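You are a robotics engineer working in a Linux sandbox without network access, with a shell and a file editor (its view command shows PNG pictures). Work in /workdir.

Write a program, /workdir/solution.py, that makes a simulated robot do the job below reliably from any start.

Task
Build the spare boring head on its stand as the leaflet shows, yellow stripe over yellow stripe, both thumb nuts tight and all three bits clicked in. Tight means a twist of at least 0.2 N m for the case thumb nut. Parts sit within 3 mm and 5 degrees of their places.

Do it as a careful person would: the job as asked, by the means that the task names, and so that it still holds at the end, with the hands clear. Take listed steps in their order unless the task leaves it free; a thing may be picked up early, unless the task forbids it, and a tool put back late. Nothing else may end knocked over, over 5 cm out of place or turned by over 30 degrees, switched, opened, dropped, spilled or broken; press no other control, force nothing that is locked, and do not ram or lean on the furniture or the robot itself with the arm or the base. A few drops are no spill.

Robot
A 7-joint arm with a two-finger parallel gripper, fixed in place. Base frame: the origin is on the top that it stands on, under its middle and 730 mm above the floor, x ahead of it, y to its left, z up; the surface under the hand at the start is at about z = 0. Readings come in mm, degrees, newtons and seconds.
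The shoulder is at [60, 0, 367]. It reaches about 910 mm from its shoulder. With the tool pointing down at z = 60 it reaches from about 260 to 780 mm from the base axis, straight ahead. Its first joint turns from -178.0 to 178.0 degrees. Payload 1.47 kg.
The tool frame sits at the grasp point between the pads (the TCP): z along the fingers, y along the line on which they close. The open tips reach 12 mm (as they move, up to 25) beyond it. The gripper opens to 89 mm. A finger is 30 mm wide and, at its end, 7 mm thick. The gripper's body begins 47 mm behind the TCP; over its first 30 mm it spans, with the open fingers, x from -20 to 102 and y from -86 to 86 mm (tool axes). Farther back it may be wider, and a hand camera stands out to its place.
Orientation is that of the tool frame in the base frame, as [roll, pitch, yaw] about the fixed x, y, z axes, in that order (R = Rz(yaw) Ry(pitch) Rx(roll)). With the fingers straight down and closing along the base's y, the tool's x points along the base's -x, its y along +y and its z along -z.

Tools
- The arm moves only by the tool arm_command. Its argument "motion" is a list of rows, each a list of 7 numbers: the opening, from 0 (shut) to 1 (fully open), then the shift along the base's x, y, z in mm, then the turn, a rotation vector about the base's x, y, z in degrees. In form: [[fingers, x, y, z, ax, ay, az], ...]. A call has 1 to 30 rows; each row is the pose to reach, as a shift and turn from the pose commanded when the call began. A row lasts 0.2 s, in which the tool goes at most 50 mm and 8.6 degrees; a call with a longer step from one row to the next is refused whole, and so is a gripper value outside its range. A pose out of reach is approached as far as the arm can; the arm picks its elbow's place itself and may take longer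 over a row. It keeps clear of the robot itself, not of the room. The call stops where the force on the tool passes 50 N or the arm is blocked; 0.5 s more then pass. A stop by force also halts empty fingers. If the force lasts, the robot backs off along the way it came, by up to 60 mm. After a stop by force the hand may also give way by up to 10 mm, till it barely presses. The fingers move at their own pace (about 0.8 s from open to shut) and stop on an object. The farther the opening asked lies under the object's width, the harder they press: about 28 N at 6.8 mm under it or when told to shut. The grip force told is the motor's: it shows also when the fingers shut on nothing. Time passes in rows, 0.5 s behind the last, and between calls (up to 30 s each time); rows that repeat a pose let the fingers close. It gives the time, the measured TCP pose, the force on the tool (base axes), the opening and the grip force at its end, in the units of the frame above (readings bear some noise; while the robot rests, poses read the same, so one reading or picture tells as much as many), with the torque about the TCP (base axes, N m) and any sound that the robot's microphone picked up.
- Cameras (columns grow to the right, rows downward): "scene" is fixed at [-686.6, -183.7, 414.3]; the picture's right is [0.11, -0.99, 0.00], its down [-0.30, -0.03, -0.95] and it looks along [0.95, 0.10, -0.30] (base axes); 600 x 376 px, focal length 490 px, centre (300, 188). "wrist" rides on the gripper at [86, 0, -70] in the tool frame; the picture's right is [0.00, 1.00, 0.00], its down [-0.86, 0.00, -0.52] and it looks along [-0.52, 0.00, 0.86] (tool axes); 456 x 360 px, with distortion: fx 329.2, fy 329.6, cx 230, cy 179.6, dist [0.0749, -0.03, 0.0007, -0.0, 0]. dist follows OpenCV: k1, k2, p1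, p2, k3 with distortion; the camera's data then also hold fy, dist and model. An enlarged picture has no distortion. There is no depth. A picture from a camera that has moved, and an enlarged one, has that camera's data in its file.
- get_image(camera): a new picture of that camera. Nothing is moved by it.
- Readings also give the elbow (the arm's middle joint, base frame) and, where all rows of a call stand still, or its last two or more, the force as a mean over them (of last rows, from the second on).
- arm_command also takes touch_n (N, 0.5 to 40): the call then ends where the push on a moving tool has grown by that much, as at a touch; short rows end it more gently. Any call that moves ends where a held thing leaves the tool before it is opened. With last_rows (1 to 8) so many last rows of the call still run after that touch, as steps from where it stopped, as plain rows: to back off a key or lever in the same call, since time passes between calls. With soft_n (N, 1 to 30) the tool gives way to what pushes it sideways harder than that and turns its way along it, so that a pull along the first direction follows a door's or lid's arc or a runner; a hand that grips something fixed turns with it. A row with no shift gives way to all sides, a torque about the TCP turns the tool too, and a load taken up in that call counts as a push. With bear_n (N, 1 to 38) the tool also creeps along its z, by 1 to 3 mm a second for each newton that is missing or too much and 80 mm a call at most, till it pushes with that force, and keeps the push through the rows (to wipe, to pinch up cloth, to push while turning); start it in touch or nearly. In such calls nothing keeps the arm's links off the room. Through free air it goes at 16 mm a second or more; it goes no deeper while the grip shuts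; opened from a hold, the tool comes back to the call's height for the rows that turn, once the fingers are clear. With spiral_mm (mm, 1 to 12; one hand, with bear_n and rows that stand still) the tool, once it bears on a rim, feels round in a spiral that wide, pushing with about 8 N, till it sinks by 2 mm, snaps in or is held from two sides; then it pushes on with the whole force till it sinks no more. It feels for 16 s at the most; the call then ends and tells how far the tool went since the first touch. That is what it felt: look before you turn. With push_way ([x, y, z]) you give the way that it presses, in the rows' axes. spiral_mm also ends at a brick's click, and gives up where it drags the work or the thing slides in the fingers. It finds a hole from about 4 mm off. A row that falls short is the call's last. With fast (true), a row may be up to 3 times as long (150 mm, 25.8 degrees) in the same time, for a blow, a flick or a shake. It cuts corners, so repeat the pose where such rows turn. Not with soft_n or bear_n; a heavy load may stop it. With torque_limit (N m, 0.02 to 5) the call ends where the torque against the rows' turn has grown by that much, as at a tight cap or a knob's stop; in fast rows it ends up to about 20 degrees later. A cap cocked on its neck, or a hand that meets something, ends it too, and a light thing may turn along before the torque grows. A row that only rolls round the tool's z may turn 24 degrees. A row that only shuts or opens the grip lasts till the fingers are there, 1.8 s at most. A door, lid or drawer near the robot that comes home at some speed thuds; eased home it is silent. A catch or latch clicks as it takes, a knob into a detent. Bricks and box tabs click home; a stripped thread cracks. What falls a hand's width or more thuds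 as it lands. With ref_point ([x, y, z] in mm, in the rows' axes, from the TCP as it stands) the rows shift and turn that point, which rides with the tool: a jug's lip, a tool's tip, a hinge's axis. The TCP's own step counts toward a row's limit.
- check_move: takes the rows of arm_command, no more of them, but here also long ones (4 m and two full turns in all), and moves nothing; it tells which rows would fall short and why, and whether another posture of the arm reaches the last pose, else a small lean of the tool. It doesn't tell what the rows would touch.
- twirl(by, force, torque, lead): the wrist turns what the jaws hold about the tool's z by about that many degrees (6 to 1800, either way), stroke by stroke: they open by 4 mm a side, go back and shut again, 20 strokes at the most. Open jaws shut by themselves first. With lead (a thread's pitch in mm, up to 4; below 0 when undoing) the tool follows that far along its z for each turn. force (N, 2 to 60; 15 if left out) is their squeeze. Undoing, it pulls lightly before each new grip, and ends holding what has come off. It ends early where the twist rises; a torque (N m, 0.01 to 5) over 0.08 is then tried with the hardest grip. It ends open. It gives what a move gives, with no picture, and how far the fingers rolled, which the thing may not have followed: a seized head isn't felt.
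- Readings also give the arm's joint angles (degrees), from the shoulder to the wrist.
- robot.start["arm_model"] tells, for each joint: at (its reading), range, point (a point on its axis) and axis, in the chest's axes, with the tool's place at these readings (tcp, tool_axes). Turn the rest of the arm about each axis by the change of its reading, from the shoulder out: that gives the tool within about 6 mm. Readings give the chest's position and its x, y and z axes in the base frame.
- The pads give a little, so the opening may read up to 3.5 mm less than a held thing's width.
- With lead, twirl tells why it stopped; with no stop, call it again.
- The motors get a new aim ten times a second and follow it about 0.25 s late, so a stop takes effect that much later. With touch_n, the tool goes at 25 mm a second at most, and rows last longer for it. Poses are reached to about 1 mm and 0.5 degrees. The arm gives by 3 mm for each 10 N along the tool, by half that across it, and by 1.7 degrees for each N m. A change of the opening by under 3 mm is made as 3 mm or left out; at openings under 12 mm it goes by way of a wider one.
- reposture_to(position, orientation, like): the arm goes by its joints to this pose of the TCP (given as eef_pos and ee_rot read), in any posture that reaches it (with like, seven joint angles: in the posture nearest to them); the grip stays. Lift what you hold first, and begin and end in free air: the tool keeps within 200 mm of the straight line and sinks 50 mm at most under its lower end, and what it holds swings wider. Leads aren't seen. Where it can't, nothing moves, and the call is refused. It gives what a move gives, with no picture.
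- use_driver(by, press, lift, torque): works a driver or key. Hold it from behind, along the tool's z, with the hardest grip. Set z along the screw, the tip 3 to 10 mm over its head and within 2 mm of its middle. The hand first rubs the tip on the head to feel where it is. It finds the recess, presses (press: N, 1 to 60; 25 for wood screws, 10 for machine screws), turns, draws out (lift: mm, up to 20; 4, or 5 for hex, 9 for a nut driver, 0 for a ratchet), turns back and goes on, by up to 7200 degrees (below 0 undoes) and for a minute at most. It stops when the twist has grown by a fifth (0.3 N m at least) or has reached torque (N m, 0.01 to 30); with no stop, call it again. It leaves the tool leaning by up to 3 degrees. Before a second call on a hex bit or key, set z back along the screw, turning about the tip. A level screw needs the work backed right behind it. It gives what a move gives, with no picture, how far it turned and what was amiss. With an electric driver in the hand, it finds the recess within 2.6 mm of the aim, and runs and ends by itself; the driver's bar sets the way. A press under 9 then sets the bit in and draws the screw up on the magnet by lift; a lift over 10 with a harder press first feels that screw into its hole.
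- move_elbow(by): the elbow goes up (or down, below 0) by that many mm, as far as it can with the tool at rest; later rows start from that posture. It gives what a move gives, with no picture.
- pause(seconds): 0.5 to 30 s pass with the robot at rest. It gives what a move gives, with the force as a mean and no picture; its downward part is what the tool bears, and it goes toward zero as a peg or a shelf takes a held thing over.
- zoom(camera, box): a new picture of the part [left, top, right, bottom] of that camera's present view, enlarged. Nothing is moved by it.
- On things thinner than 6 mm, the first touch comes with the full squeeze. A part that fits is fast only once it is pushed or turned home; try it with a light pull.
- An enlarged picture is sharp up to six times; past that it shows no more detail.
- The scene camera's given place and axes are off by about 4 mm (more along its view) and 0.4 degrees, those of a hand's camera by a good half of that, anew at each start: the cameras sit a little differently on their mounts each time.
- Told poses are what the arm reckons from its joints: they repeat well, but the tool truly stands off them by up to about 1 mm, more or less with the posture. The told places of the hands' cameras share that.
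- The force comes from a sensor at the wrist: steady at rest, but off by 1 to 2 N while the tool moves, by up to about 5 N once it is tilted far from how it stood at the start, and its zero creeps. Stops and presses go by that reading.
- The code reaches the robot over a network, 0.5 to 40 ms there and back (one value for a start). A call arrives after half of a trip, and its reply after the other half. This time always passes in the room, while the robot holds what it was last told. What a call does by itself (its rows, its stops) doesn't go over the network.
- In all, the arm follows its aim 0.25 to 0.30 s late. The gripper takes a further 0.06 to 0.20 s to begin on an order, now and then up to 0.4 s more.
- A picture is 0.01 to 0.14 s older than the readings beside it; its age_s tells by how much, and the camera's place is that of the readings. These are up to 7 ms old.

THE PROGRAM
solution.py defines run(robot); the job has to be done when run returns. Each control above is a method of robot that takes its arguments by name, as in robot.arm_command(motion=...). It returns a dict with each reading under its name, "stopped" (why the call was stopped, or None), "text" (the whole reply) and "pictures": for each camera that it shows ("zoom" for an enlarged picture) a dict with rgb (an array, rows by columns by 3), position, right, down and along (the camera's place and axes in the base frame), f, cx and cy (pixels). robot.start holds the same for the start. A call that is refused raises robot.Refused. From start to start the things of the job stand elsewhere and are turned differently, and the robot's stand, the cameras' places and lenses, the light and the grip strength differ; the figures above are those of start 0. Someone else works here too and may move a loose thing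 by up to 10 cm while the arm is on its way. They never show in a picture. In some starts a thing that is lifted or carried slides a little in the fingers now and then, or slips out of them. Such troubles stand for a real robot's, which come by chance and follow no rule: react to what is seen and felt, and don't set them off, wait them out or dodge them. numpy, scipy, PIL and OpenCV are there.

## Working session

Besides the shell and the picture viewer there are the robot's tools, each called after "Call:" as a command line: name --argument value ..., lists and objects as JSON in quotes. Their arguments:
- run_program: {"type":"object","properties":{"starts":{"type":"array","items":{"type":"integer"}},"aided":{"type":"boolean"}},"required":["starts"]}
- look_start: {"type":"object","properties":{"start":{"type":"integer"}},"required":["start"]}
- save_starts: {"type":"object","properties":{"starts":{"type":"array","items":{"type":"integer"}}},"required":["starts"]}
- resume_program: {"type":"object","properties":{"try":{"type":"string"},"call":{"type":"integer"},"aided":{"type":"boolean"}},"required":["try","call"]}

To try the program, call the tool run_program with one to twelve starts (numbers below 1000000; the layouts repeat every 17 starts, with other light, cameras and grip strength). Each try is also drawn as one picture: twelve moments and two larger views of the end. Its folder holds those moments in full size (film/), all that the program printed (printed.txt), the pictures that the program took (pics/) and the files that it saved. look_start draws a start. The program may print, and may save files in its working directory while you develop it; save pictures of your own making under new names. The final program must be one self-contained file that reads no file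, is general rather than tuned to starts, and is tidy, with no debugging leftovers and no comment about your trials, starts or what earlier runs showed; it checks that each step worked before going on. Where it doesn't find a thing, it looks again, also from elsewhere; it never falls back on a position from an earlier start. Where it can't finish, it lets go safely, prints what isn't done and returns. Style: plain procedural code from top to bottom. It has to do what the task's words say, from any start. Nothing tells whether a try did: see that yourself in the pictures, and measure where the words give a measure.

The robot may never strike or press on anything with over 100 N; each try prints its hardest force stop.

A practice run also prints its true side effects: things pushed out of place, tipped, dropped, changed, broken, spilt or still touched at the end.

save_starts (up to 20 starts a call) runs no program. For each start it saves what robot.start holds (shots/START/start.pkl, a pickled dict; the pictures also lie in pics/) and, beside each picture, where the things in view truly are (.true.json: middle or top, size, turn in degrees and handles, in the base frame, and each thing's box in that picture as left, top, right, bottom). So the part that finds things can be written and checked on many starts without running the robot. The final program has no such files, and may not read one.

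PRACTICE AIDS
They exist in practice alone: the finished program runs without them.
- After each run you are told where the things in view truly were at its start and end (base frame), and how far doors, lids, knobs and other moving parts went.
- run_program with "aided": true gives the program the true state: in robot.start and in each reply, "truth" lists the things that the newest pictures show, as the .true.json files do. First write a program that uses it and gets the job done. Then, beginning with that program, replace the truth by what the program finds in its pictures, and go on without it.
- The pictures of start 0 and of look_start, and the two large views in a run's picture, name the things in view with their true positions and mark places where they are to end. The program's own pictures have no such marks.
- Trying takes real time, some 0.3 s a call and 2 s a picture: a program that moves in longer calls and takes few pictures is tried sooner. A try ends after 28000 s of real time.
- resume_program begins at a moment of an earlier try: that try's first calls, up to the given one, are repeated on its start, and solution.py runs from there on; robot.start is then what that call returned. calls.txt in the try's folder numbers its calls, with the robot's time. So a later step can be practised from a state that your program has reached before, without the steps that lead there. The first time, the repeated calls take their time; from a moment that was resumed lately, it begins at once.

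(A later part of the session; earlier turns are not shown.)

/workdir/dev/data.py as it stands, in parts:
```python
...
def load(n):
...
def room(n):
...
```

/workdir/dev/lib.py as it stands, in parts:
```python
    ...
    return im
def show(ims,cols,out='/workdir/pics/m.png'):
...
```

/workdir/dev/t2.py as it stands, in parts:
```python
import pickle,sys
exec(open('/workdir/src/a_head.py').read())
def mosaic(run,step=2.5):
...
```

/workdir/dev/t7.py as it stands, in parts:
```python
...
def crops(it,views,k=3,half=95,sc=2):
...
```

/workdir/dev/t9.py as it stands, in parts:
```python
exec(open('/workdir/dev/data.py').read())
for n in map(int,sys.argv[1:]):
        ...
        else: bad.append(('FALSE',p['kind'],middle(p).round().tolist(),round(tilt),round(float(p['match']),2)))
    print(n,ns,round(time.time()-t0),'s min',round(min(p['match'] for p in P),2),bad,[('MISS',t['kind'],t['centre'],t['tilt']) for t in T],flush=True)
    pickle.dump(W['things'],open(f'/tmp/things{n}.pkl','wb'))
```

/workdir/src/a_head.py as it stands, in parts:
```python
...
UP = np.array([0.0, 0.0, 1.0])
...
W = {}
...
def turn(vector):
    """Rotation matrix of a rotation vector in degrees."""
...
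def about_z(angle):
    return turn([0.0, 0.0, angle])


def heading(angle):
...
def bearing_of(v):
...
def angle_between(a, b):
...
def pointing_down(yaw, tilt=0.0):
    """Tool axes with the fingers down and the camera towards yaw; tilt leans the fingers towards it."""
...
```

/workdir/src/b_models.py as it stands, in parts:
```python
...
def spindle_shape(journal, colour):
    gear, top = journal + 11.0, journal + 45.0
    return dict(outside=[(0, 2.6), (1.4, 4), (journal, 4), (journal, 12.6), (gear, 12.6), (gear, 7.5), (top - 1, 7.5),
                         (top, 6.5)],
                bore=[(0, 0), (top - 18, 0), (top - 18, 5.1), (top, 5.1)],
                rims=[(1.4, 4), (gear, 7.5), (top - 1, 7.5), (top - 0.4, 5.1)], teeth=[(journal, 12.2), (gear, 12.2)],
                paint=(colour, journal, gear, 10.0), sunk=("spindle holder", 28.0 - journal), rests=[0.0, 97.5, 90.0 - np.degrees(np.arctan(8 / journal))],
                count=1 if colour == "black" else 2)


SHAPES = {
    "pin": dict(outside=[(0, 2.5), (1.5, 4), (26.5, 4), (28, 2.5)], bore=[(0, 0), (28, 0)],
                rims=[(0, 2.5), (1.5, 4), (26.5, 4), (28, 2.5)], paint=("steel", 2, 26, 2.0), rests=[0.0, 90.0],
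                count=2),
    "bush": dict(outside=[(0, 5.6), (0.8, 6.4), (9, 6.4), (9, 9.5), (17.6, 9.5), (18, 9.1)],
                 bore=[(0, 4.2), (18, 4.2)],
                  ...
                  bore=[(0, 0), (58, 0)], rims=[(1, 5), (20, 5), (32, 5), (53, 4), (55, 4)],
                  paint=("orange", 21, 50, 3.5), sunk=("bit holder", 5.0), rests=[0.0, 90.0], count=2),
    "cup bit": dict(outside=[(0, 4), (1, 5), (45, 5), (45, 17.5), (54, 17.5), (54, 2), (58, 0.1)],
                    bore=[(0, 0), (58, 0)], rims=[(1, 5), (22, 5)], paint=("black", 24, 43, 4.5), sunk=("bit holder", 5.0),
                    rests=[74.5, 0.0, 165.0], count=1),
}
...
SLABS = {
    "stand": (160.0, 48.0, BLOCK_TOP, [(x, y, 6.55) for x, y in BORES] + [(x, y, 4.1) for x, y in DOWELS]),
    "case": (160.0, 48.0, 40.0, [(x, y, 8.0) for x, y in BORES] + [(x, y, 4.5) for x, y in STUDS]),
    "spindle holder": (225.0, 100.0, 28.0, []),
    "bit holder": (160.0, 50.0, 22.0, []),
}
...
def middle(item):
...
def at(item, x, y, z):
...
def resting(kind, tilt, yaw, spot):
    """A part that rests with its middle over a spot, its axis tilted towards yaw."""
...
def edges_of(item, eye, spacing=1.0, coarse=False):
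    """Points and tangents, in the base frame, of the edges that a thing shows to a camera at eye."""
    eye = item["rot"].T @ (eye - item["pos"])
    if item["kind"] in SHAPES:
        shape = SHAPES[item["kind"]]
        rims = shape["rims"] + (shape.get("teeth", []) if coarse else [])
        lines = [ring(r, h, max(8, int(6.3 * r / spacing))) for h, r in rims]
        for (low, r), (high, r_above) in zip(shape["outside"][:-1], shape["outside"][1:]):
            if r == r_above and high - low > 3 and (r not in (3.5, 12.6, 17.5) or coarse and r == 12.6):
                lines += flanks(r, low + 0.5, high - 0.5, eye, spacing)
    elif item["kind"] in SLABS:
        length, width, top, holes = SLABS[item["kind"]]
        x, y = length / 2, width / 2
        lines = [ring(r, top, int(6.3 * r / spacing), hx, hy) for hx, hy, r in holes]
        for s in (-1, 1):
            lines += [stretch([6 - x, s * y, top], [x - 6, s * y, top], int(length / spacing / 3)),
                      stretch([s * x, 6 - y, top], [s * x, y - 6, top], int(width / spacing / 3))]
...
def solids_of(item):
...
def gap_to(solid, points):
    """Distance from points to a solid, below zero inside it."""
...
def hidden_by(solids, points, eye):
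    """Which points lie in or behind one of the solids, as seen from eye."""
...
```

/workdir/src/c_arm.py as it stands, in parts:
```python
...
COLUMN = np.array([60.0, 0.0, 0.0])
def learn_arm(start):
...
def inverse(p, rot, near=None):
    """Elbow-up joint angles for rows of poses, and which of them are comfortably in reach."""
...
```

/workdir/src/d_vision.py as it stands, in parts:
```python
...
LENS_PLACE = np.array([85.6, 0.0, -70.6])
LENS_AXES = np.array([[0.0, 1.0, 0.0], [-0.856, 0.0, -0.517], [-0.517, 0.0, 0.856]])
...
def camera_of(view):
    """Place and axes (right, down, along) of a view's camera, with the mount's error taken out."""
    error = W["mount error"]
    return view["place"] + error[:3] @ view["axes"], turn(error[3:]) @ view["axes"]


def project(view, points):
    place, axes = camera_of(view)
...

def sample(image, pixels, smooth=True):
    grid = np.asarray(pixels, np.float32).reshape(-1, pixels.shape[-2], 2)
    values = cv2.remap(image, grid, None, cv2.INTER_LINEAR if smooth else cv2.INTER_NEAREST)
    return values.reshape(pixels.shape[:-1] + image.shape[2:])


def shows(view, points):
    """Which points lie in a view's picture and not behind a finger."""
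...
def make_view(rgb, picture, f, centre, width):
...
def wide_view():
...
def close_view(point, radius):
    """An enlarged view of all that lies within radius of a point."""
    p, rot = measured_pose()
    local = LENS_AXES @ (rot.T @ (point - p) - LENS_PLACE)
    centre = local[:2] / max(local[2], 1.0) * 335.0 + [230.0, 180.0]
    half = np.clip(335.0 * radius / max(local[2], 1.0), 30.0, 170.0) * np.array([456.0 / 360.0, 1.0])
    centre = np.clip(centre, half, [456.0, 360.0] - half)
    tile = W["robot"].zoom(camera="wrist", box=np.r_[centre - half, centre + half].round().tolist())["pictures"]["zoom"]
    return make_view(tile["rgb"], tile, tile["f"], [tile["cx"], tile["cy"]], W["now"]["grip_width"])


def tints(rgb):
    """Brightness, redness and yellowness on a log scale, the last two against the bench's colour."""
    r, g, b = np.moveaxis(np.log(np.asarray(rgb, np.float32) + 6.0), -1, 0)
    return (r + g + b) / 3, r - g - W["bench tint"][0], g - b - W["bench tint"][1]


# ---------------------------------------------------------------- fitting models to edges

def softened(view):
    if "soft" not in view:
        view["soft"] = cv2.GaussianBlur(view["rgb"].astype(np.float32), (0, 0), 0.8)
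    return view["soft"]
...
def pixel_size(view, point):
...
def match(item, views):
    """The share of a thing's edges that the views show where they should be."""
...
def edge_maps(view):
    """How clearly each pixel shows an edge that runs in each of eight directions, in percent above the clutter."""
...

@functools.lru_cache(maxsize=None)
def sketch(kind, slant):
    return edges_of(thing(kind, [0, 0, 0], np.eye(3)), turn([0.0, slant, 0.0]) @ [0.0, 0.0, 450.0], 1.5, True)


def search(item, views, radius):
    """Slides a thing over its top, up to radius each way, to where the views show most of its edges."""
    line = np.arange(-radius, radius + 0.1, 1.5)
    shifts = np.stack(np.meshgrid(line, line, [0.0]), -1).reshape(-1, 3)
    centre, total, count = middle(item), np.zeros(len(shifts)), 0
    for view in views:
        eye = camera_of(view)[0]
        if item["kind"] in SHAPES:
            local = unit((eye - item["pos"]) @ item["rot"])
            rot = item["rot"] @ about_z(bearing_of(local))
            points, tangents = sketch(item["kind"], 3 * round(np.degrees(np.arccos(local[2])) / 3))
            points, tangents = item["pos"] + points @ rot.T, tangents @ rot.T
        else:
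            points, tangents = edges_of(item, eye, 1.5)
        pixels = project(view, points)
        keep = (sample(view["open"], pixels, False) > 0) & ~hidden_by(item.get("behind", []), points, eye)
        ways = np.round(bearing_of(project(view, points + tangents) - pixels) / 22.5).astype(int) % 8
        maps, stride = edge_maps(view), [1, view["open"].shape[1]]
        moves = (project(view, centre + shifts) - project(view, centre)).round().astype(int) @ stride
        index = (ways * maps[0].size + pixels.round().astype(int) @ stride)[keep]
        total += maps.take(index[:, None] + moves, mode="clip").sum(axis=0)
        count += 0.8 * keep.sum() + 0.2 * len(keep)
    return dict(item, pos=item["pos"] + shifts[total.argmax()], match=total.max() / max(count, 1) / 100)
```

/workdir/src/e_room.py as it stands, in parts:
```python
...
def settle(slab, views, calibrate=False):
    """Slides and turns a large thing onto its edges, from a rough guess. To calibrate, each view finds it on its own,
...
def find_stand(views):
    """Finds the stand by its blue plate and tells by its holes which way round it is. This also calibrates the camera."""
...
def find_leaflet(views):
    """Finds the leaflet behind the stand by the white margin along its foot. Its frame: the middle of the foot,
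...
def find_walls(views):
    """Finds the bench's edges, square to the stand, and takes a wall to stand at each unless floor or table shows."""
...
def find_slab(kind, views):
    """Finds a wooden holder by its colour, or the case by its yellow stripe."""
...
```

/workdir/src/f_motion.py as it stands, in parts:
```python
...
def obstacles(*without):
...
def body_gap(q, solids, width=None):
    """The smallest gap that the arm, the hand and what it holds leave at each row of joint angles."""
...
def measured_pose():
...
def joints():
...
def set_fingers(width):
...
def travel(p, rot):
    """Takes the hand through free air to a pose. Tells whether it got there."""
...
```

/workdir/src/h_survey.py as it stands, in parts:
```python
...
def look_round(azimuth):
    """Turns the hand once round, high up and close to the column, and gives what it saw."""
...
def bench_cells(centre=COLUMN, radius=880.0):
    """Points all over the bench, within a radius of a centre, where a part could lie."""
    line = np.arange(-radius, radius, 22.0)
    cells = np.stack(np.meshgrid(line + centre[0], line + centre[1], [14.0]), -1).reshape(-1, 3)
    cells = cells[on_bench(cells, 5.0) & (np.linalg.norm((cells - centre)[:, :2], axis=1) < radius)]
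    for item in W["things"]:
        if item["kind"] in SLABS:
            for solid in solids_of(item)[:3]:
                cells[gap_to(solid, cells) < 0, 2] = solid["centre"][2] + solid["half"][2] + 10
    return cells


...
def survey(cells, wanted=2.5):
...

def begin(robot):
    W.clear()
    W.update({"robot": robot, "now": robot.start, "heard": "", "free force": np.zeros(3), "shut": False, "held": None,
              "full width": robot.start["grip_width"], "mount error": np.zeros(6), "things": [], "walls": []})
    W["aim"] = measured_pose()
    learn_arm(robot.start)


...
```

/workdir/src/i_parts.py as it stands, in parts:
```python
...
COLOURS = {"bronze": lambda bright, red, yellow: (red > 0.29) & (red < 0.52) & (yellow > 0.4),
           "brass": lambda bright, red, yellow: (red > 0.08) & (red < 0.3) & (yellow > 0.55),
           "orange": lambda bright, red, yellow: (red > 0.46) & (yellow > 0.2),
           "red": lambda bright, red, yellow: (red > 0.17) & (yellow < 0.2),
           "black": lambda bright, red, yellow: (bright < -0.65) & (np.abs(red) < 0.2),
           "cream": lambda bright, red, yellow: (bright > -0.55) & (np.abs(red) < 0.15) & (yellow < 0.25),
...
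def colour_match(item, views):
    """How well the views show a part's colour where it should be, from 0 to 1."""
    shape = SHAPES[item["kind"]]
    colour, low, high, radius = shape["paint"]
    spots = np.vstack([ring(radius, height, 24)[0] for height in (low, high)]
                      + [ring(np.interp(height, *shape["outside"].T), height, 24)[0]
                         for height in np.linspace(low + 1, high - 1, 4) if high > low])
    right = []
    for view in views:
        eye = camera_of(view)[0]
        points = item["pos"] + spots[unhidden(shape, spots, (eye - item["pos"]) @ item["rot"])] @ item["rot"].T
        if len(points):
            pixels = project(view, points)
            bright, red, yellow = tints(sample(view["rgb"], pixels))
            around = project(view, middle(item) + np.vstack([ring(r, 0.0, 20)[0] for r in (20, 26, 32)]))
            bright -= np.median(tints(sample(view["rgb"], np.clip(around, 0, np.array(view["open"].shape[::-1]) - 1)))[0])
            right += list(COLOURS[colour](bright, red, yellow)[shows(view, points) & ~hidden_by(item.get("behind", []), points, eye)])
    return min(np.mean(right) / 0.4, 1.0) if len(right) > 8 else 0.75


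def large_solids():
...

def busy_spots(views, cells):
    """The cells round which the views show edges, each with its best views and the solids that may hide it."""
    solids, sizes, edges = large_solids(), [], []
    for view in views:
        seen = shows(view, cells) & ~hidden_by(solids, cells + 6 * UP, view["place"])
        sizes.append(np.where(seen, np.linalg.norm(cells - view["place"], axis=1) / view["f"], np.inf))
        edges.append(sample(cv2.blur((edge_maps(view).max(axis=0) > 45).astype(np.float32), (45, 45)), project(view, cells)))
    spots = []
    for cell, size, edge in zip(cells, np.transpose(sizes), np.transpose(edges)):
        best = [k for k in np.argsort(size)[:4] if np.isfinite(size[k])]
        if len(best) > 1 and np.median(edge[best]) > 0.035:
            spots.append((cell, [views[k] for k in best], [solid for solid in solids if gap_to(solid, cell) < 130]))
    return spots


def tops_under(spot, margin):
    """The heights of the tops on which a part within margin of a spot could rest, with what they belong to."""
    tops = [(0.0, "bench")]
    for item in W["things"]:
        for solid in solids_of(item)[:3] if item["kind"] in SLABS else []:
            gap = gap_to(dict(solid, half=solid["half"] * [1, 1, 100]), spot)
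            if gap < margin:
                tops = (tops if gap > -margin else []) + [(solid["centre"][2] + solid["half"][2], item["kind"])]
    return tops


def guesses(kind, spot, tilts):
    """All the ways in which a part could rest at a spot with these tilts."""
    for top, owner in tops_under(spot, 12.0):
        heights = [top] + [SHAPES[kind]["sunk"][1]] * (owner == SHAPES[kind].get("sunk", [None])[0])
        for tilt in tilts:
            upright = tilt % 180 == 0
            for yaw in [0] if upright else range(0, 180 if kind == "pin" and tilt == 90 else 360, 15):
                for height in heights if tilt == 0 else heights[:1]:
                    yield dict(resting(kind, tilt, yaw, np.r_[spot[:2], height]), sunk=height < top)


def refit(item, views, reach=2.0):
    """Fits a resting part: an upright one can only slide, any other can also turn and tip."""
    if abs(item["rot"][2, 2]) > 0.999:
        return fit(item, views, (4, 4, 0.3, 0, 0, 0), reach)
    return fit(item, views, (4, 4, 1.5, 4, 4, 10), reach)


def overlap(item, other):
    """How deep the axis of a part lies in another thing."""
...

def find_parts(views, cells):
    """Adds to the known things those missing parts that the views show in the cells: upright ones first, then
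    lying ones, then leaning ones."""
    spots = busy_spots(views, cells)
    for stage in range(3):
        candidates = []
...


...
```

```bash
cd /workdir && python3 - <<'E'
p='/workdir/src/i_parts.py'; s=open(p).read()
s=s.replace('''        heights = [top] + [SHAPES[kind]["sunk"][1]] * (owner == SHAPES[kind].get("sunk", [None])[0])
''','''        heights = [top] + [height for holder, height in SHAPES[kind].get("sunk", {}).items() if holder == owner]
''')
open(p,'w').write(s)
p='/workdir/src/b_models.py'; s=open(p).read()
s=s.replace('sunk=("spindle holder", 28.0 - journal)','sunk={"spindle holder": 28.0 - journal}').replace('sunk=("bit holder", 5.0)','sunk={"bit holder": 5.0}')
open(p,'w').write(s)
E
(python3 dev/t9.py 0 1 2 3 > /tmp/a.txt &  python3 dev/t9.py 9 10 12 16 > /tmp/b.txt; wait); cat /tmp/a.txt /tmp/b.txt | sed "s/[()',]//g;s/\.0\b//g"
```

```text
Traceback (most recent call last):
  File "/workdir/dev/t9.py", line 3, in <module>
    sv,truth=room(n); t0=time.time(); c=bench_cells(); ns=len(busy_spots(sv,c)); find_parts(sv,c)
                                                                                 ~~~~~~~~~~^^^^^^
  File "<string>", line 1283, in find_parts
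  File "<string>", line 570, in search
  File "<string>", line 375, in sample
ValueError: cannot reshape array of size 0 into shape (0,2)
Traceback (most recent call last):
  File "/workdir/dev/t9.py", line 3, in <module>
    sv,truth=room(n); t0=time.time(); c=bench_cells(); ns=len(busy_spots(sv,c)); find_parts(sv,c)
                                                                                 ~~~~~~~~~~^^^^^^
  File "<string>", line 1283, in find_parts
  File "<string>", line 570, in search
  File "<string>", line 375, in sample
ValueError: cannot reshape array of size 0 into shape (0,2)
```

```bash
cd /workdir && python3 - <<'E'
p='/workdir/src/d_vision.py'; s=open(p).read()
s=s.replace('''def sample(image, pixels, smooth=True):
''','''def sample(image, pixels, smooth=True):
    if not pixels.size:
        return np.zeros(pixels.shape[:-1] + image.shape[2:], image.dtype)
''')
open(p,'w').write(s)
E
(python3 dev/t9.py 0 1 2 3 > /tmp/a.txt &  python3 dev/t9.py 9 10 12 16 > /tmp/b.txt; wait); cat /tmp/a.txt /tmp/b.txt | sed "s/[()',]//g;s/\.0\b//g"
```

```text
0 524 16 s min 0.46 [FALSE bearing [349 -169 6] 180 0.62 FALSE bearing [393 -118 6] 180 0.59 FALSE pin [215 -82 49] 0 0.65 FALSE side spindle [234 -66 40] 0 0.47 FALSE cup bit [74 231 29] 0 0.46] [MISS side spindle [404 293 11] 97 MISS bearing [348 -170 6] 0 MISS bearing [392 -119 6] 0 MISS pin [292 -220 4] 90 MISS cup bit [148 -380 12] 75]
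1 562 57 s min 0.45 [FALSE bearing [381 -177 6] 180 0.57 FALSE bearing [483 -185 6] 180 0.55 FALSE bearing [55 -202 6] 180 0.55 FALSE cup bit [212 8 13] 75 0.53] [MISS bearing [483 -184 6] 0 MISS bearing [381 -177 6] 0 MISS cup bit [207 11 12] 75 MISS bearing [55 -201 6] 0]
2 436 52 s min 0.47 [FALSE bearing [261 28 6] 180 0.57 FALSE bearing [199 55 6] 180 0.55 FALSE bearing [363 47 6] 180 0.47 FALSE pin [391 197 14] 91 0.55] [MISS bearing [365 46 6] 0 MISS bearing [263 28 6] 0 MISS pin [377 94 24] 0 MISS bearing [200 54 6] 0]
3 588 16 s min 0.56 [FALSE cup bit [203 -164 29] 0 0.56] [MISS cup bit [204 -164 12] 75]
9 762 173 s min 0.45 [FALSE bearing [207 -326 6] 180 0.59 FALSE bearing [234 -269 6] 180 0.55 FALSE bush [208 77 9] 0 0.5 FALSE cup bit [336 -116 39] 0 0.45] [MISS bearing [234 -269 6] 0 MISS bearing [207 -326 6] 0 MISS cup bit [-25 -409 12] 75 MISS bush [207 78 10] 90]
10 512 109 s min 0.54 [FALSE bearing [70 -395 6] 180 0.6 FALSE bearing [408 -390 6] 180 0.58 FALSE bearing [36 -301 6] 180 0.57 FALSE cup bit [129 -197 29] 0 0.54 FALSE bush [479 -315 19] 19 0.6] [MISS bearing [408 -391 6] 0 MISS bush [476 -317 19] 0 MISS bearing [35 -302 6] 0 MISS bearing [69 -396 6] 0 MISS cup bit [141 -178 12] 75]
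12 574 53 s min 0.5 [FALSE bush [163 720 9] 0 0.5 FALSE pin [203 425 24] 0 0.53 FALSE pin [202 401 24] 0 0.52] [MISS pin [211 511 9] 64 MISS bush [163 722 9] 90 MISS pin [229 511 4] 90]
16 664 17 s min 0.44 [FALSE bearing [370 170 6] 180 0.62 FALSE bearing [369 330 6] 180 0.56 FALSE cup bit [269 -55 29] 0 0.44] [MISS bearing [368 329 6] 0 MISS bearing [369 169 6] 0 MISS cup bit [290 -46 12] 75]
```

```bash
cd /workdir && cat > /tmp/v.py <<'E'
exec(open('/workdir/dev/t7.py').read().split("if __name__")[0])
O=pickle.load(open('/tmp/a.pkl','rb'))+pickle.load(open('/tmp/b.pkl','rb'))
ims=[]
for n in (0,1,3,10):
    sv,truth=room(n); it=[o for o in O if o['n']==n and o['kind']=='cup bit'][0]['item']; ims+=crops(it,sv,4,60,3)
show(ims,4)
E
python3 /tmp/v.py
```

```text
(no output)
```

View /workdir/pics/m.png

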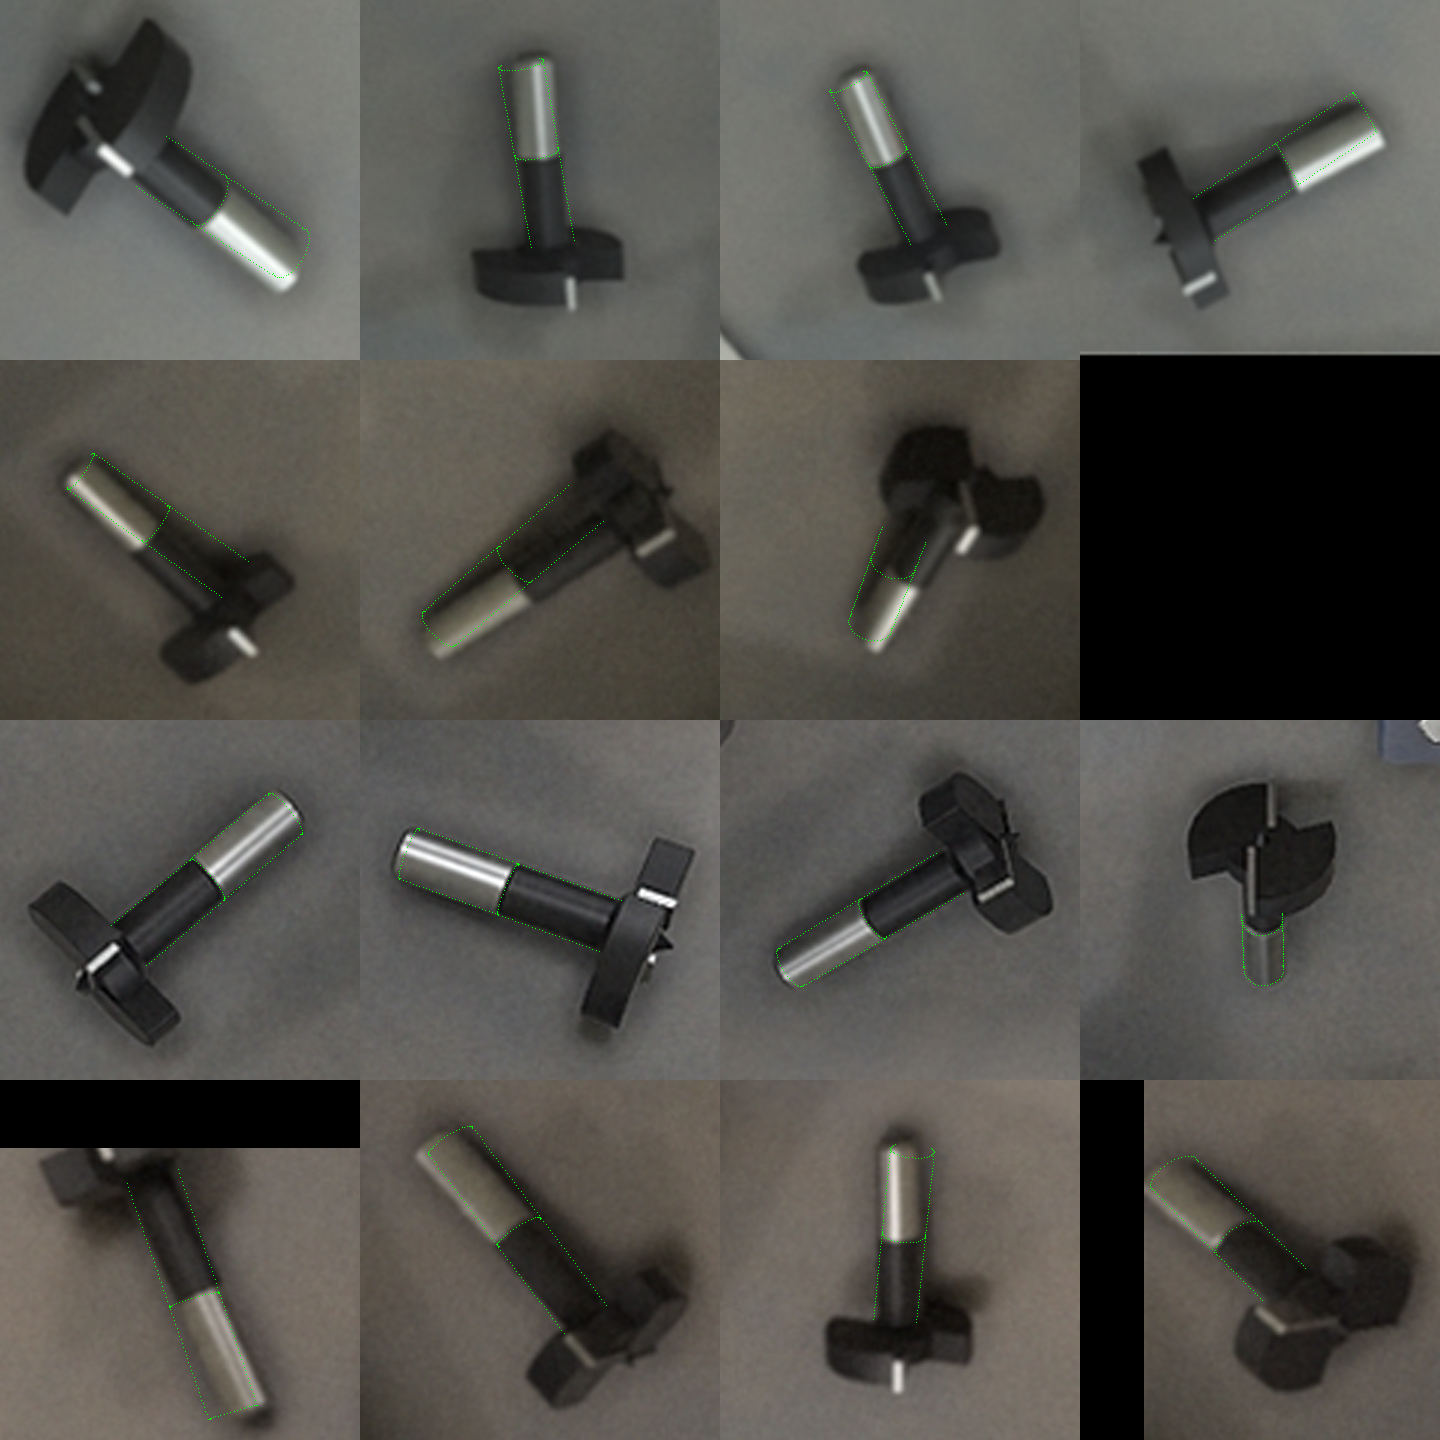

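```bash
cd /workdir && python3 - <<'E'
p='/workdir/src/b_models.py'; s=open(p).read()
s=s.replace('rims=[(1, 5), (22, 5)], paint=("black", 24, 43, 4.5)','rims=[(1, 5), (22, 5), (45, 17.5), (54, 17.5)], paint=("black", 24, 54, 4.5)')
s=s.replace("(r not in (3.5, 12.6, 17.5) or","(r not in (3.5, 12.6) or")
open(p,'w').write(s)
p='/workdir/src/i_parts.py'; s=open(p).read()
s=s.replace('''            pixels = project(view, points)
            bright, red, yellow = tints(sample(view["rgb"], pixels))
''','''            nearby = np.array([[0, 0], [1, 1], [1, -1], [-1, 1], [-1, -1]]) * 0.7 / pixel_size(view, points[0])
            bright, red, yellow = tints(sample(view["rgb"], project(view, points) + nearby[:, None]))
''')
s=s.replace('''            right += list(COLOURS[colour](bright, red, yellow)[shows(view, points) & ~hidden_by(item.get("behind", []), points, eye)])
    return min(np.mean(right) / 0.4, 1.0) if len(right) > 8 else 0.75''','''            seen = shows(view, points) & ~hidden_by(item.get("behind", []), points, eye)
            right += list(COLOURS[colour](bright, red, yellow).any(axis=0)[seen])
    return min(np.mean(right) / (0.3 if colour == "red" else 0.6), 1.0) if len(right) > 8 else 0.75''')
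s=s.replace('''        edges.append(sample(cv2.blur((edge_maps(view).max(axis=0) > 45).astype(np.float32), (45, 45)), project(view, cells)))
''','''        amounts = np.array([cv2.blur(np.clip(way / 20 - 1, 0, 1, dtype=np.float32), (41, 41)) for way in edge_maps(view)])
        edges.append(sample(np.minimum(amounts[:4], amounts[4:]).max(axis=0), project(view, cells)))
''')
s=s.replace("np.median(edge[best]) > 0.035","np.median(edge[best]) > THR")
open(p,'w').write(s)
E
cat > /tmp/v.py <<'E'
exec(open('/workdir/dev/data.py').read())
for n in map(int,sys.argv[1:]):
    sv,truth=room(n); c=bench_cells(); r=[]
    src=open('/workdir/src/i_parts.py').read().replace("spots.append((cell,","spots.append((cell,np.median(edge[best]),"); exec(src); THR=-1
    sp=busy_spots(sv,c); C=np.array([s[0] for s in sp]); E=np.array([s[1] for s in sp])
    for t in truth:
        if t['kind'] in SHAPES:
            m=np.abs(C[:,:2]-t['centre'][:2]).max(1)<=12.5; r.append((round(float(E[m].max()) if m.any() else -1,3),t['kind']))
    print(n,len(c),len(sp),sorted(r)[:3],[(E>x).sum() for x in (0.005,0.01,0.015,0.02,0.03)])
E
(python3 /tmp/v.py 0 1 2 3 4 5 6 7 8 > /tmp/a.txt &  python3 /tmp/v.py 9 10 11 12 13 14 15 16 > /tmp/b.txt; wait); cat /tmp/a.txt /tmp/b.txt | sed "s/np.int64//g;s/[()',]//g;s/\.0\b//g"
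```

```text
0 1678 1375 [0.124 cup bit 0.124 pin 0.14 drill] [570 417 339 284 235]
1 1649 1281 [0.118 pin 0.12 pin 0.162 drive spindle] [1189 921 677 538 394]
2 1644 1186 [0.078 pin 0.086 pin 0.126 bearing] [333 273 243 222 185]
3 1625 1310 [0.112 pin 0.125 pin 0.145 bearing] [1300 1203 1036 875 577]
4 1690 1367 [0.116 drill 0.129 pin 0.139 bearing] [528 409 320 268 205]
5 1664 1351 [0.071 pin 0.127 drill 0.141 pin] [700 515 397 327 261]
6 1651 1201 [0.145 bearing 0.156 nut 0.171 cup bit] [1201 1195 1130 987 803]
7 1673 1344 [0.148 pin 0.155 nut 0.155 pin] [1344 1338 1233 1058 841]
8 1586 1274 [0.093 pin 0.127 pin 0.17 bearing] [794 542 456 399 329]
9 1682 1390 [0.074 cup bit 0.119 pin 0.148 drill] [1374 1185 1034 944 708]
10 1575 1275 [0.12 cup bit 0.134 pin 0.153 drill] [1267 1056 709 530 366]
11 1575 1267 [0.097 pin 0.143 pin 0.151 bearing] [325 256 226 200 169]
12 1568 1205 [0.138 drill 0.138 pin 0.152 drill] [1205 1149 991 864 549]
13 1658 1280 [0.128 drill 0.128 pin 0.155 pin] [1267 1160 974 742 478]
14 1664 1346 [0.134 cup bit 0.141 pin 0.143 pin] [519 410 354 312 246]
15 1664 1334 [0.12 pin 0.147 cup bit 0.162 drill] [1334 1326 1181 1033 807]
16 1658 1320 [0.146 drill 0.163 nut 0.166 cup bit] [1304 1157 1009 812 576]
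```

```bash
cd /workdir && python3 - <<'E'
p='/workdir/src/i_parts.py'; s=open(p).read()
s=s.replace('''        edges.append(sample(np.minimum(amounts[:4], amounts[4:]).max(axis=0), project(view, cells)))
''','''        corners = np.minimum(amounts[:4], amounts[4:]).max(axis=0)
        edges.append(sample(corners, project(view, cells)) - np.median(corners))
''')
s=s.replace("> THR","> 0.045")
a=s.index("def find_parts(")
s=s[:a]+'''def candidates_for(kind, spots, tilts):
    """The likeliest places of a kind of part, each fitted and with its match."""
    rough = [(search(dict(guess, behind=solids), views, 12.0), views) for spot, views, solids in spots
             for guess in guesses(kind, spot, tilts)]
    rough = [pair for pair in sorted(rough, key=lambda pair: -pair[0]["match"])[:120] if pair[0]["match"] > 0.2]
    found = []
    for score, item, views in sorted(((item["match"] * colour_match(item, views), item, views) for item, views in rough),
                                     key=lambda triple: -triple[0]):
        near = [np.linalg.norm(middle(item) - middle(other)) < 12 for other in found]
        if score > 0.2 and sum(near) < 3 and len(found) < 6 + 3 * missing(kind):
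            item = refit(item, views)
            found.append(dict(item, match=(item["match"] + 1.3 * score) / 2 * colour_match(item, views)))
    return found


def find_parts(views, cells):
    """Adds to the known things those missing parts that the views show in the cells. It tries them upright, then
    lying, then leaning, and takes a poor match only when nothing better has turned up."""
    spots, candidates = busy_spots(views, cells), []
    for stage, enough in (("upright", 0.58), ("lying", 0.52), ("leaning", 0.42)):
        for kind, shape in SHAPES.items():
            tilts = [tilt for tilt in shape["rests"] if (tilt % 180 == 0) == (stage == "upright")]
            if missing(kind):
                candidates += candidates_for(kind, spots, [22.0, 45.0, 66.0] if stage == "leaning" else tilts)
        for item in sorted(candidates, key=lambda item: (0.3 - item["match"]) * len(sketch(item["kind"], 30)[0]) ** 0.3):
            others = [other for other in W["things"] if other["kind"] in SHAPES or not item["sunk"]]
            if item["match"] > enough and missing(item["kind"]) and all(overlap(item, other) < -2.0 for other in others):
                W["things"].append(item)
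                spots = [spot for spot in spots if np.linalg.norm((spot[0] - middle(item))[:2]) > 16]


def missing(kind):
    return SHAPES[kind]["count"] - sum(item["kind"] == kind for item in W["things"])
'''
s=s.replace('''        for solid in solids_of(item)[:3] if item["kind"] in SLABS else []:
            gap''','''        for solid in solids_of(item)[:3:2] if item["kind"] in SLABS else []:
            gap''')
open(p,'w').write(s)
E
sed -i "s/print(n,ns,round(time.time()-t0),'s min',round(min(p\['match'\] for p in P),2)/print(n,ns,round(time.time()-t0),'s',[(p['kind'][:3],round(float(p['match']),2)) for p in sorted(P,key=lambda p:p['match'])[:3]]/" dev/t9.py
(python3 dev/t9.py 0 1 2 3 4 5 6 7 8 > /tmp/a.txt &  python3 dev/t9.py 9 10 11 12 13 14 15 16 > /tmp/b.txt; wait); cat /tmp/a.txt /tmp/b.txt | sed "s/[()',]//g;s/\.0\b//g"
```

```text
Still running in the background as job /tmp/bash_jobs.1000/045bb5a3e6d1 (pid 4982).
```

```bash
cat /tmp/a.txt /tmp/b.txt | sed "s/[()',]//g;s/\.0\b//g"; uptime; free -m
```

```text
0 171 80 s [cup 0.47 bea 0.53 pin 0.54] [FALSE bearing [351 -168 6] 0 0.53 FALSE pin [212 -75 14] 89 0.54] [MISS bearing [348 -170 6] 0 MISS pin [292 -220 4] 90]
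1 194 152 s [dri 0.48 sid 0.51 dri 0.53] [FALSE pin [206 27 9] 66 0.53] [MISS cup bit [207 11 12] 75 MISS pin [796 48 14] 0]
2 150 115 s [cup 0.49 sid 0.5 pin 0.51] [FALSE pin [378 93 24] 19 0.54] [MISS pin [377 94 24] 0]
3 207 47 s [pin 0.57 sid 0.57 cup 0.58] [] []
4 151 31 s [cup 0.51 sid 0.59 dri 0.65] [] []
5 161 69 s [bus 0.42 cup 0.44 sid 0.62] [FALSE bush [289 -181 10] 90 0.42] [MISS bush [285 -180 9] 90]
6 207 72 s [cup 0.51 pin 0.53 dri 0.54] [FALSE drill [195 13 34] 0 0.58] []
9 195 115 s [cup 0.47 sid 0.54 bea 0.56] [] []
10 188 109 s [cup 0.47 pin 0.55 bea 0.57] [FALSE bush [478 -314 19] 19 0.62] [MISS bush [476 -317 19] 0]
11 133 36 s [cup 0.48 pin 0.65 pin 0.65] [] []
12 183 60 s [pin 0.49 pin 0.5 cup 0.54] [FALSE pin [206 406 14] 89 0.5 FALSE pin [474 538 14] 22 0.49] [MISS pin [211 511 9] 64 MISS pin [229 511 4] 90]
13 197 59 s [cup 0.5 sid 0.61 pin 0.62] [] []
14 167 66 s [bea 0.55 bea 0.55 dri 0.56] [] [MISS cup bit [-4 -323 12] 75]
15 215 45 s [cup 0.43 sid 0.62 bea 0.64] [] []
 23:10:44 up  8:40,  0 users,  load average: 2.00, 1.90, 1.55
               total        used        free      shared  buff/cache   available
Mem:            3984        1086        2683          13         440        2898
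Swap:              0           0           0
```

```bash
cd /workdir && kill -- -$(cat /tmp/bash_jobs.1000/045bb5a3e6d1/pid) 2>/dev/null; python3 - <<'E'
p='/workdir/src/a_head.py'; s=open(p).read()
s=s.replace('''    return turn([0.0, 0.0, angle])
''','''    c, s, _ = heading(angle)
    return np.array([[c, -s, 0.0], [s, c, 0.0], [0.0, 0.0, 1.0]])
''')
open(p,'w').write(s)
p='/workdir/src/d_vision.py'; s=open(p).read()
s=s.replace('''    error = W["mount error"]
    return view["place"] + error[:3] @ view["axes"], turn(error[3:]) @ view["axes"]
''','''    error = W["mount error"]
    if view.get("error") is not error:
        view["error"], view["camera"] = error, (view["place"] + error[:3] @ view["axes"], turn(error[3:]) @ view["axes"])
    return view["camera"]
''')
s=s.replace('''    return make_view(tile["rgb"], tile, tile["f"], [tile["cx"], tile["cy"]], W["now"]["grip_width"])
''','''    return make_view(tile["rgb"], tile, tile["f"], [tile["cx"], tile["cy"]], W["now"]["grip_width"])


def coarser(view, point):
    """The view with pixels about 0.6 mm wide at a point, unless they are wider already."""
    scale = pixel_size(view, point) / 0.6
    if scale > 0.6:
        return view
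    if "coarse" not in view:
        rgb, free = (cv2.resize(view[key], None, fx=scale, fy=scale, interpolation=cv2.INTER_AREA) for key in ("rgb", "open"))
        view["coarse"] = dict(rgb=rgb, open=free, place=view["place"], axes=view["axes"], f=view["f"] * scale,
                              centre=(view["centre"] + 0.5) * scale - 0.5)
    return view["coarse"]
''')
s=s.replace('''    for view in views:
        eye = camera_of(view)[0]
        if item["kind"] in SHAPES:
            local''','''    for view in (coarser(view, centre) for view in views):
        eye = camera_of(view)[0]
        if item["kind"] in SHAPES:
            local''')
s=s.replace('''    line = np.arange(-radius, radius + 0.1, 1.5)
    shifts = np.stack(np.meshgrid(line, line, [0.0]), -1).reshape(-1, 3)
    centre, total''','''    shifts = level_grid(radius, 1.5)
    centre, total''')
s=s.replace('''@functools.lru_cache(maxsize=None)
def sketch''','''@functools.lru_cache(maxsize=None)
def level_grid(radius, step):
    line = np.arange(-(radius // step), radius // step + 1) * step
    return np.stack(np.meshgrid(line, line, [0.0]), -1).reshape(-1, 3)


@functools.lru_cache(maxsize=None)
def sketch''')
open(p,'w').write(s)

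p='/workdir/src/h_survey.py'; s=open(p).read()
s=s.replace('''    line = np.arange(-radius, radius, 22.0)
    cells = np.stack(np.meshgrid(line + centre[0], line + centre[1], [14.0]), -1).reshape(-1, 3)
''','''    cells = level_grid(radius, 22.0) + [centre[0], centre[1], 14.0]
''')
a=s.index("def begin(robot):")
s=s[:a]+'''def close_looks(spot, radius):
    """Two enlarged views of a spot, from close by and from different sides."""
    rot = np.array([pointing_down(yaw, tilt) for tilt in (0, 22, -15) for yaw in range(0, 360, 15)] * 2)
    distance, rays = np.repeat([230.0, 330.0], len(rot) // 2), rot @ LENS_AXES[2]
    eyes = spot - distance[:, None] * rays
    p = eyes - rot @ LENS_PLACE
    q, good = inverse(p, rot)
    good[good] = body_gap(q[good], obstacles(), W["full width"]) > 20
    others = [solid for solid in obstacles()[:-1] if 14 < gap_to(solid, spot) < 250]
    around = spot + level_grid(10.0, 10.0)
    costs = np.array([6 * hidden_by(others, around, eye).mean() if fine else np.inf for eye, fine in zip(eyes, good)])
    costs += distance / 70 + np.abs(q[:, 4]) / 60
    views = []
    set_fingers(W["full width"])
    for _ in range(5):
        best = np.argmin(costs + np.abs(q - joints()).max(axis=1) / 150)
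        if len(views) == 2 or np.isinf(costs[best]):
            break
        if travel(p[best], rot[best]):
            views.append(close_view(spot, radius))
            costs += np.maximum(45 - angle_between(rays, rays[best]), 0) / 7
        costs[best] = np.inf
    return views
'''
open(p,'w').write(s)

p='/workdir/src/i_parts.py'; s=open(p).read()
a=s.index("def busy_spots(");b=s.index("def tops_under(")
s=s[:a]+'''def busy_spots(views, cells):
    """The cells round which the views show corners, each with its best views and the solids that may hide it."""
    solids, sizes, amounts = large_solids(), [], []
    for view in (coarser(view, cells.mean(axis=0)) for view in views):
        seen = shows(view, cells) & ~hidden_by(solids, cells + 6 * UP, view["place"])
        sizes.append(np.where(seen, np.linalg.norm(cells - view["place"], axis=1) / view["f"], np.inf))
        ways = np.array([cv2.blur(np.clip(way / 20 - 1, 0, 1, dtype=np.float32), (41, 41)) for way in edge_maps(view)])
        corners = np.minimum(ways[:4], ways[4:]).max(axis=0)
        amounts.append(sample(corners, project(view, cells)) - np.percentile(corners, 35))
    spots = []
    for cell, size, amount in zip(cells, np.transpose(sizes), np.transpose(amounts)):
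        best = [k for k in np.argsort(size)[:4] if np.isfinite(size[k])]
        if len(best) >= min(len(views), 2) and np.median(amount[best]) > 0.045:
            spots.append((cell, [views[k] for k in best], [solid for solid in solids if gap_to(solid, cell) < 100]))
    return spots


'''+s[b:]
a=s.index("def guesses(");b=s.index("def refit(")
s=s[:a]+'''def guesses(kind, spot, tilts, yaw_step):
    """All the ways in which a part could rest at a spot with these tilts, and how odd each would be."""
    shape = SHAPES[kind]
    for top, owner in tops_under(spot, 12.0):
        for tilt in tilts:
            odd = 0.06 * (top > 0) + 0.02 * (tilt > 0) + 0.04 * (tilt not in shape["rests"])
            for yaw in [0] if tilt % 180 == 0 else np.arange(0, 180 if (kind, tilt) == ("pin", 90) else 360, yaw_step):
                yield dict(resting(kind, tilt, yaw, np.r_[spot[:2], top]), odd=odd, sunk=False)
        if 0 in tilts and owner in shape.get("sunk", {}):
            yield dict(resting(kind, 0, 0, np.r_[spot[:2], shape["sunk"][owner]]), odd=0.0, sunk=True)


'''+s[b:]
a=s.index("def candidates_for(")
s=s[:a]+'''def candidates_for(kind, spots, tilts):
    """The likeliest places of a kind of part, each fitted and with its match."""
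    rough = [(search(dict(guess, behind=solids), views[:3], 12.0), views) for spot, views, solids in spots
             for guess in guesses(kind, spot, tilts, 15 if len(spots) > 12 else 8)]
    rough = sorted(rough, key=lambda pair: pair[0]["odd"] - pair[0]["match"])[:120]
    found = []
    for score, item, views in sorted(((item["match"] * colour_match(item, views), item, views) for item, views in rough),
                                     key=lambda triple: triple[1]["odd"] - triple[0]):
        near = [np.linalg.norm(middle(item) - middle(other)) < 12 for other in found]
        if score > 0.18 and sum(near) < 4 and len(found) < 8 + 4 * missing(kind):
            item = refit(item, views)
            score = (item["match"] + 1.3 * search(item, views, 1.5)["match"]) / 2 / SHAPES[kind].get("whole", 1.0)
            found.append(dict(item, match=score * colour_match(item, views) - item["odd"]))
    return found


def missing(kind):
    return SHAPES[kind]["count"] - sum(item["kind"] == kind for item in W["things"])


def find_parts(views, cells, limits):
    """Adds to the known things those missing parts that the views show in the cells. It tries them upright, then
    lying, then leaning; limits are the matches that it is content with after each of these."""
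    spots, candidates = busy_spots(views, cells) if views and len(cells) else [], []
    for stage, enough in zip(("upright", "lying", "leaning"), limits):
        for kind, shape in SHAPES.items():
            tilts = [tilt for tilt in shape["rests"] if (tilt % 180 == 0) == (stage == "upright")]
            if missing(kind):
                candidates += candidates_for(kind, spots, [22.0, 45.0, 66.0] if stage == "leaning" else tilts)
        for item in sorted(candidates, key=lambda item: (0.25 - item["match"]) * len(sketch(item["kind"], 45)[0]) ** 0.3):
            others = [other for other in W["things"] if other["kind"] in SHAPES or not item["sunk"]]
            if item["match"] > enough and missing(item["kind"]) and all(overlap(item, other) < -2.0 for other in others):
                W["things"].append(item)
                spots = [spot for spot in spots if np.linalg.norm((spot[0] - middle(item))[:2]) > 16]


def loose_parts():
    return [item for item in W["things"] if item["kind"] in SHAPES and "seat" not in item]


def forget(*items):
    W["things"] = [other for other in W["things"] if not any(other is item for item in items)]


def inspect(spot):
    """Looks closely at a spot for whatever part is missing. Tells whether it saw the spot."""
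    views = close_looks(spot, 55.0)
    known = list(W["things"])
    find_parts(views, bench_cells(spot, 33.0), (0.7, 0.7, 0.42))
    for item in W["things"][len(known):]:
        item["sure"] = True
    return bool(views)


def take_stock(views, cells):
    """Finds the missing parts in these views and takes a close look at each find that is not plain."""
    for _ in range(6):
        find_parts(views, cells, (0.5, 0.42, 0.36))
        unsure = [item for item in loose_parts() if not item.get("sure") and (item["odd"] > 0 or item["match"] < 0.56)]
        for item in unsure:
            forget(item)
            if not inspect(middle(item)):
                W["things"].append(dict(item, sure=True))
            cells = cells[np.linalg.norm((cells - middle(item))[:, :2], axis=1) > 24]
        if not unsure:
            break
'''
open(p,'w').write(s)
p='/workdir/src/b_models.py'; s=open(p).read()
s=s.replace('rests=[74.5, 0.0, 165.0], count=1)','rests=[74.5, 165.0], whole=0.85, count=1)')
open(p,'w').write(s)
E
cat > src/k_run.py <<'E'


# ---------------------------------------------------------------- the whole job

def begin(robot):
    W.clear()
    W.update({"robot": robot, "now": robot.start, "heard": "", "free force": np.zeros(3), "shut": False, "held": None,
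              "full width": robot.start["grip_width"], "mount error": np.zeros(6), "things": [], "walls": []})
    W["aim"] = measured_pose()
    learn_arm(robot.start)


def learn_room():
    """Finds the stand, the leaflet and the walls. Tells whether the hand may now move about."""
    azimuth = np.clip(bearing_of(measured_pose()[0] - COLUMN), -50, 50)
    views = []
    for _ in range(3):
        views += look_round(azimuth)
        W["stand"] = find_stand(views) if views else None
        leaflet = W["stand"] and find_leaflet(views)
        if leaflet:
            W["things"] = [W["stand"], leaflet]
            find_walls(views)
            find_slabs(views)
            return True
        azimuth -= np.copysign(20, azimuth)
    return False


def find_slabs(views):
    for kind in ("spindle holder", "bit holder", "case"):
        known = [item for item in W["things"] if item["kind"] == kind]
        slab = None if known and "seat" in known[0] else find_slab(kind, views)
        if slab:
            forget(*known)
            W["things"].append(slab)


def calibrate():
    """Looks at the stand from right above it, at two heights and with the hand turned four ways. That gives the
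    camera's place on the hand, and the stand's place as the arm reckons it there."""
    stand, views = W["stand"], []
    azimuth = bearing_of(stand["pos"] - COLUMN)
    for height, rolls in ((270.0, (-135, -45, 45, 135)), (165.0, (135, 45, -45, -135))):
        views += [wide_view() for roll in rolls if travel(at(stand, 0, 0, height), pointing_down(azimuth + roll))]
    if len(views) > 2:
        stand.update(settle(stand, views, True))
    return len(views) > 2 and stand["match"] > 0.5


def learn_bench():
    cells = bench_cells()
    views = survey(cells)
    W["things"][1] = find_leaflet(views) or W["things"][1]
    find_walls(views)
    find_slabs(views)
    take_stock(views, bench_cells())
E
sed -i 's/find_parts(sv,c)/find_parts(sv,c,(0.5,0.42,0.36))/' dev/t9.py
(timeout 550 python3 dev/t9.py 0 1 2 5 7 8 > /tmp/a.txt &  timeout 550 python3 dev/t9.py 9 10 12 14 16 > /tmp/b.txt; wait); cat /tmp/a.txt /tmp/b.txt | sed "s/[()',]//g;s/\.0\b//g"
```

```text
0 179 31 s [pin 0.46 dri 0.56 bea 0.57] [FALSE bearing [349 -169 6] 180 0.57] [MISS bearing [348 -170 6] 0]
1 232 31 s [pin 0.49 dri 0.49 cup 0.52] [FALSE bearing [483 -185 6] 180 0.53 FALSE bearing [381 -177 6] 180 0.52] [MISS bearing [483 -184 6] 0 MISS bearing [381 -177 6] 0]
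2 153 20 s [pin 0.46 bea 0.51 pin 0.52] [] []
5 173 42 s [bus 0.41 cup 0.53 sid 0.63] [FALSE bush [289 -181 10] 90 0.41] [MISS bush [285 -180 9] 90]
7 250 25 s [sid 0.61 sid 0.61 pin 0.62] [] []
8 235 27 s [cup 0.57 sid 0.61 dri 0.61] [FALSE drill [333 -51 34] 0 0.61] []
9 236 63 s [sid 0.56 bea 0.57 sid 0.58] [] []
10 213 44 s [bus 0.53 cup 0.55 bea 0.57] [FALSE bush [479 -315 19] 19 0.53] [MISS bush [476 -317 19] 0]
12 210 35 s [pin 0.43 pin 0.47 dri 0.56] [FALSE pin [516 126 4] 90 0.43] [MISS pin [211 511 9] 64]
14 174 20 s [cup 0.46 bea 0.56 bea 0.56] [] []
16 252 26 s [cup 0.53 bea 0.53 sid 0.56] [FALSE bearing [370 170 6] 180 0.59 FALSE bearing [369 330 6] 180 0.53] [MISS bearing [368 329 6] 0 MISS bearing [369 169 6] 0]
```

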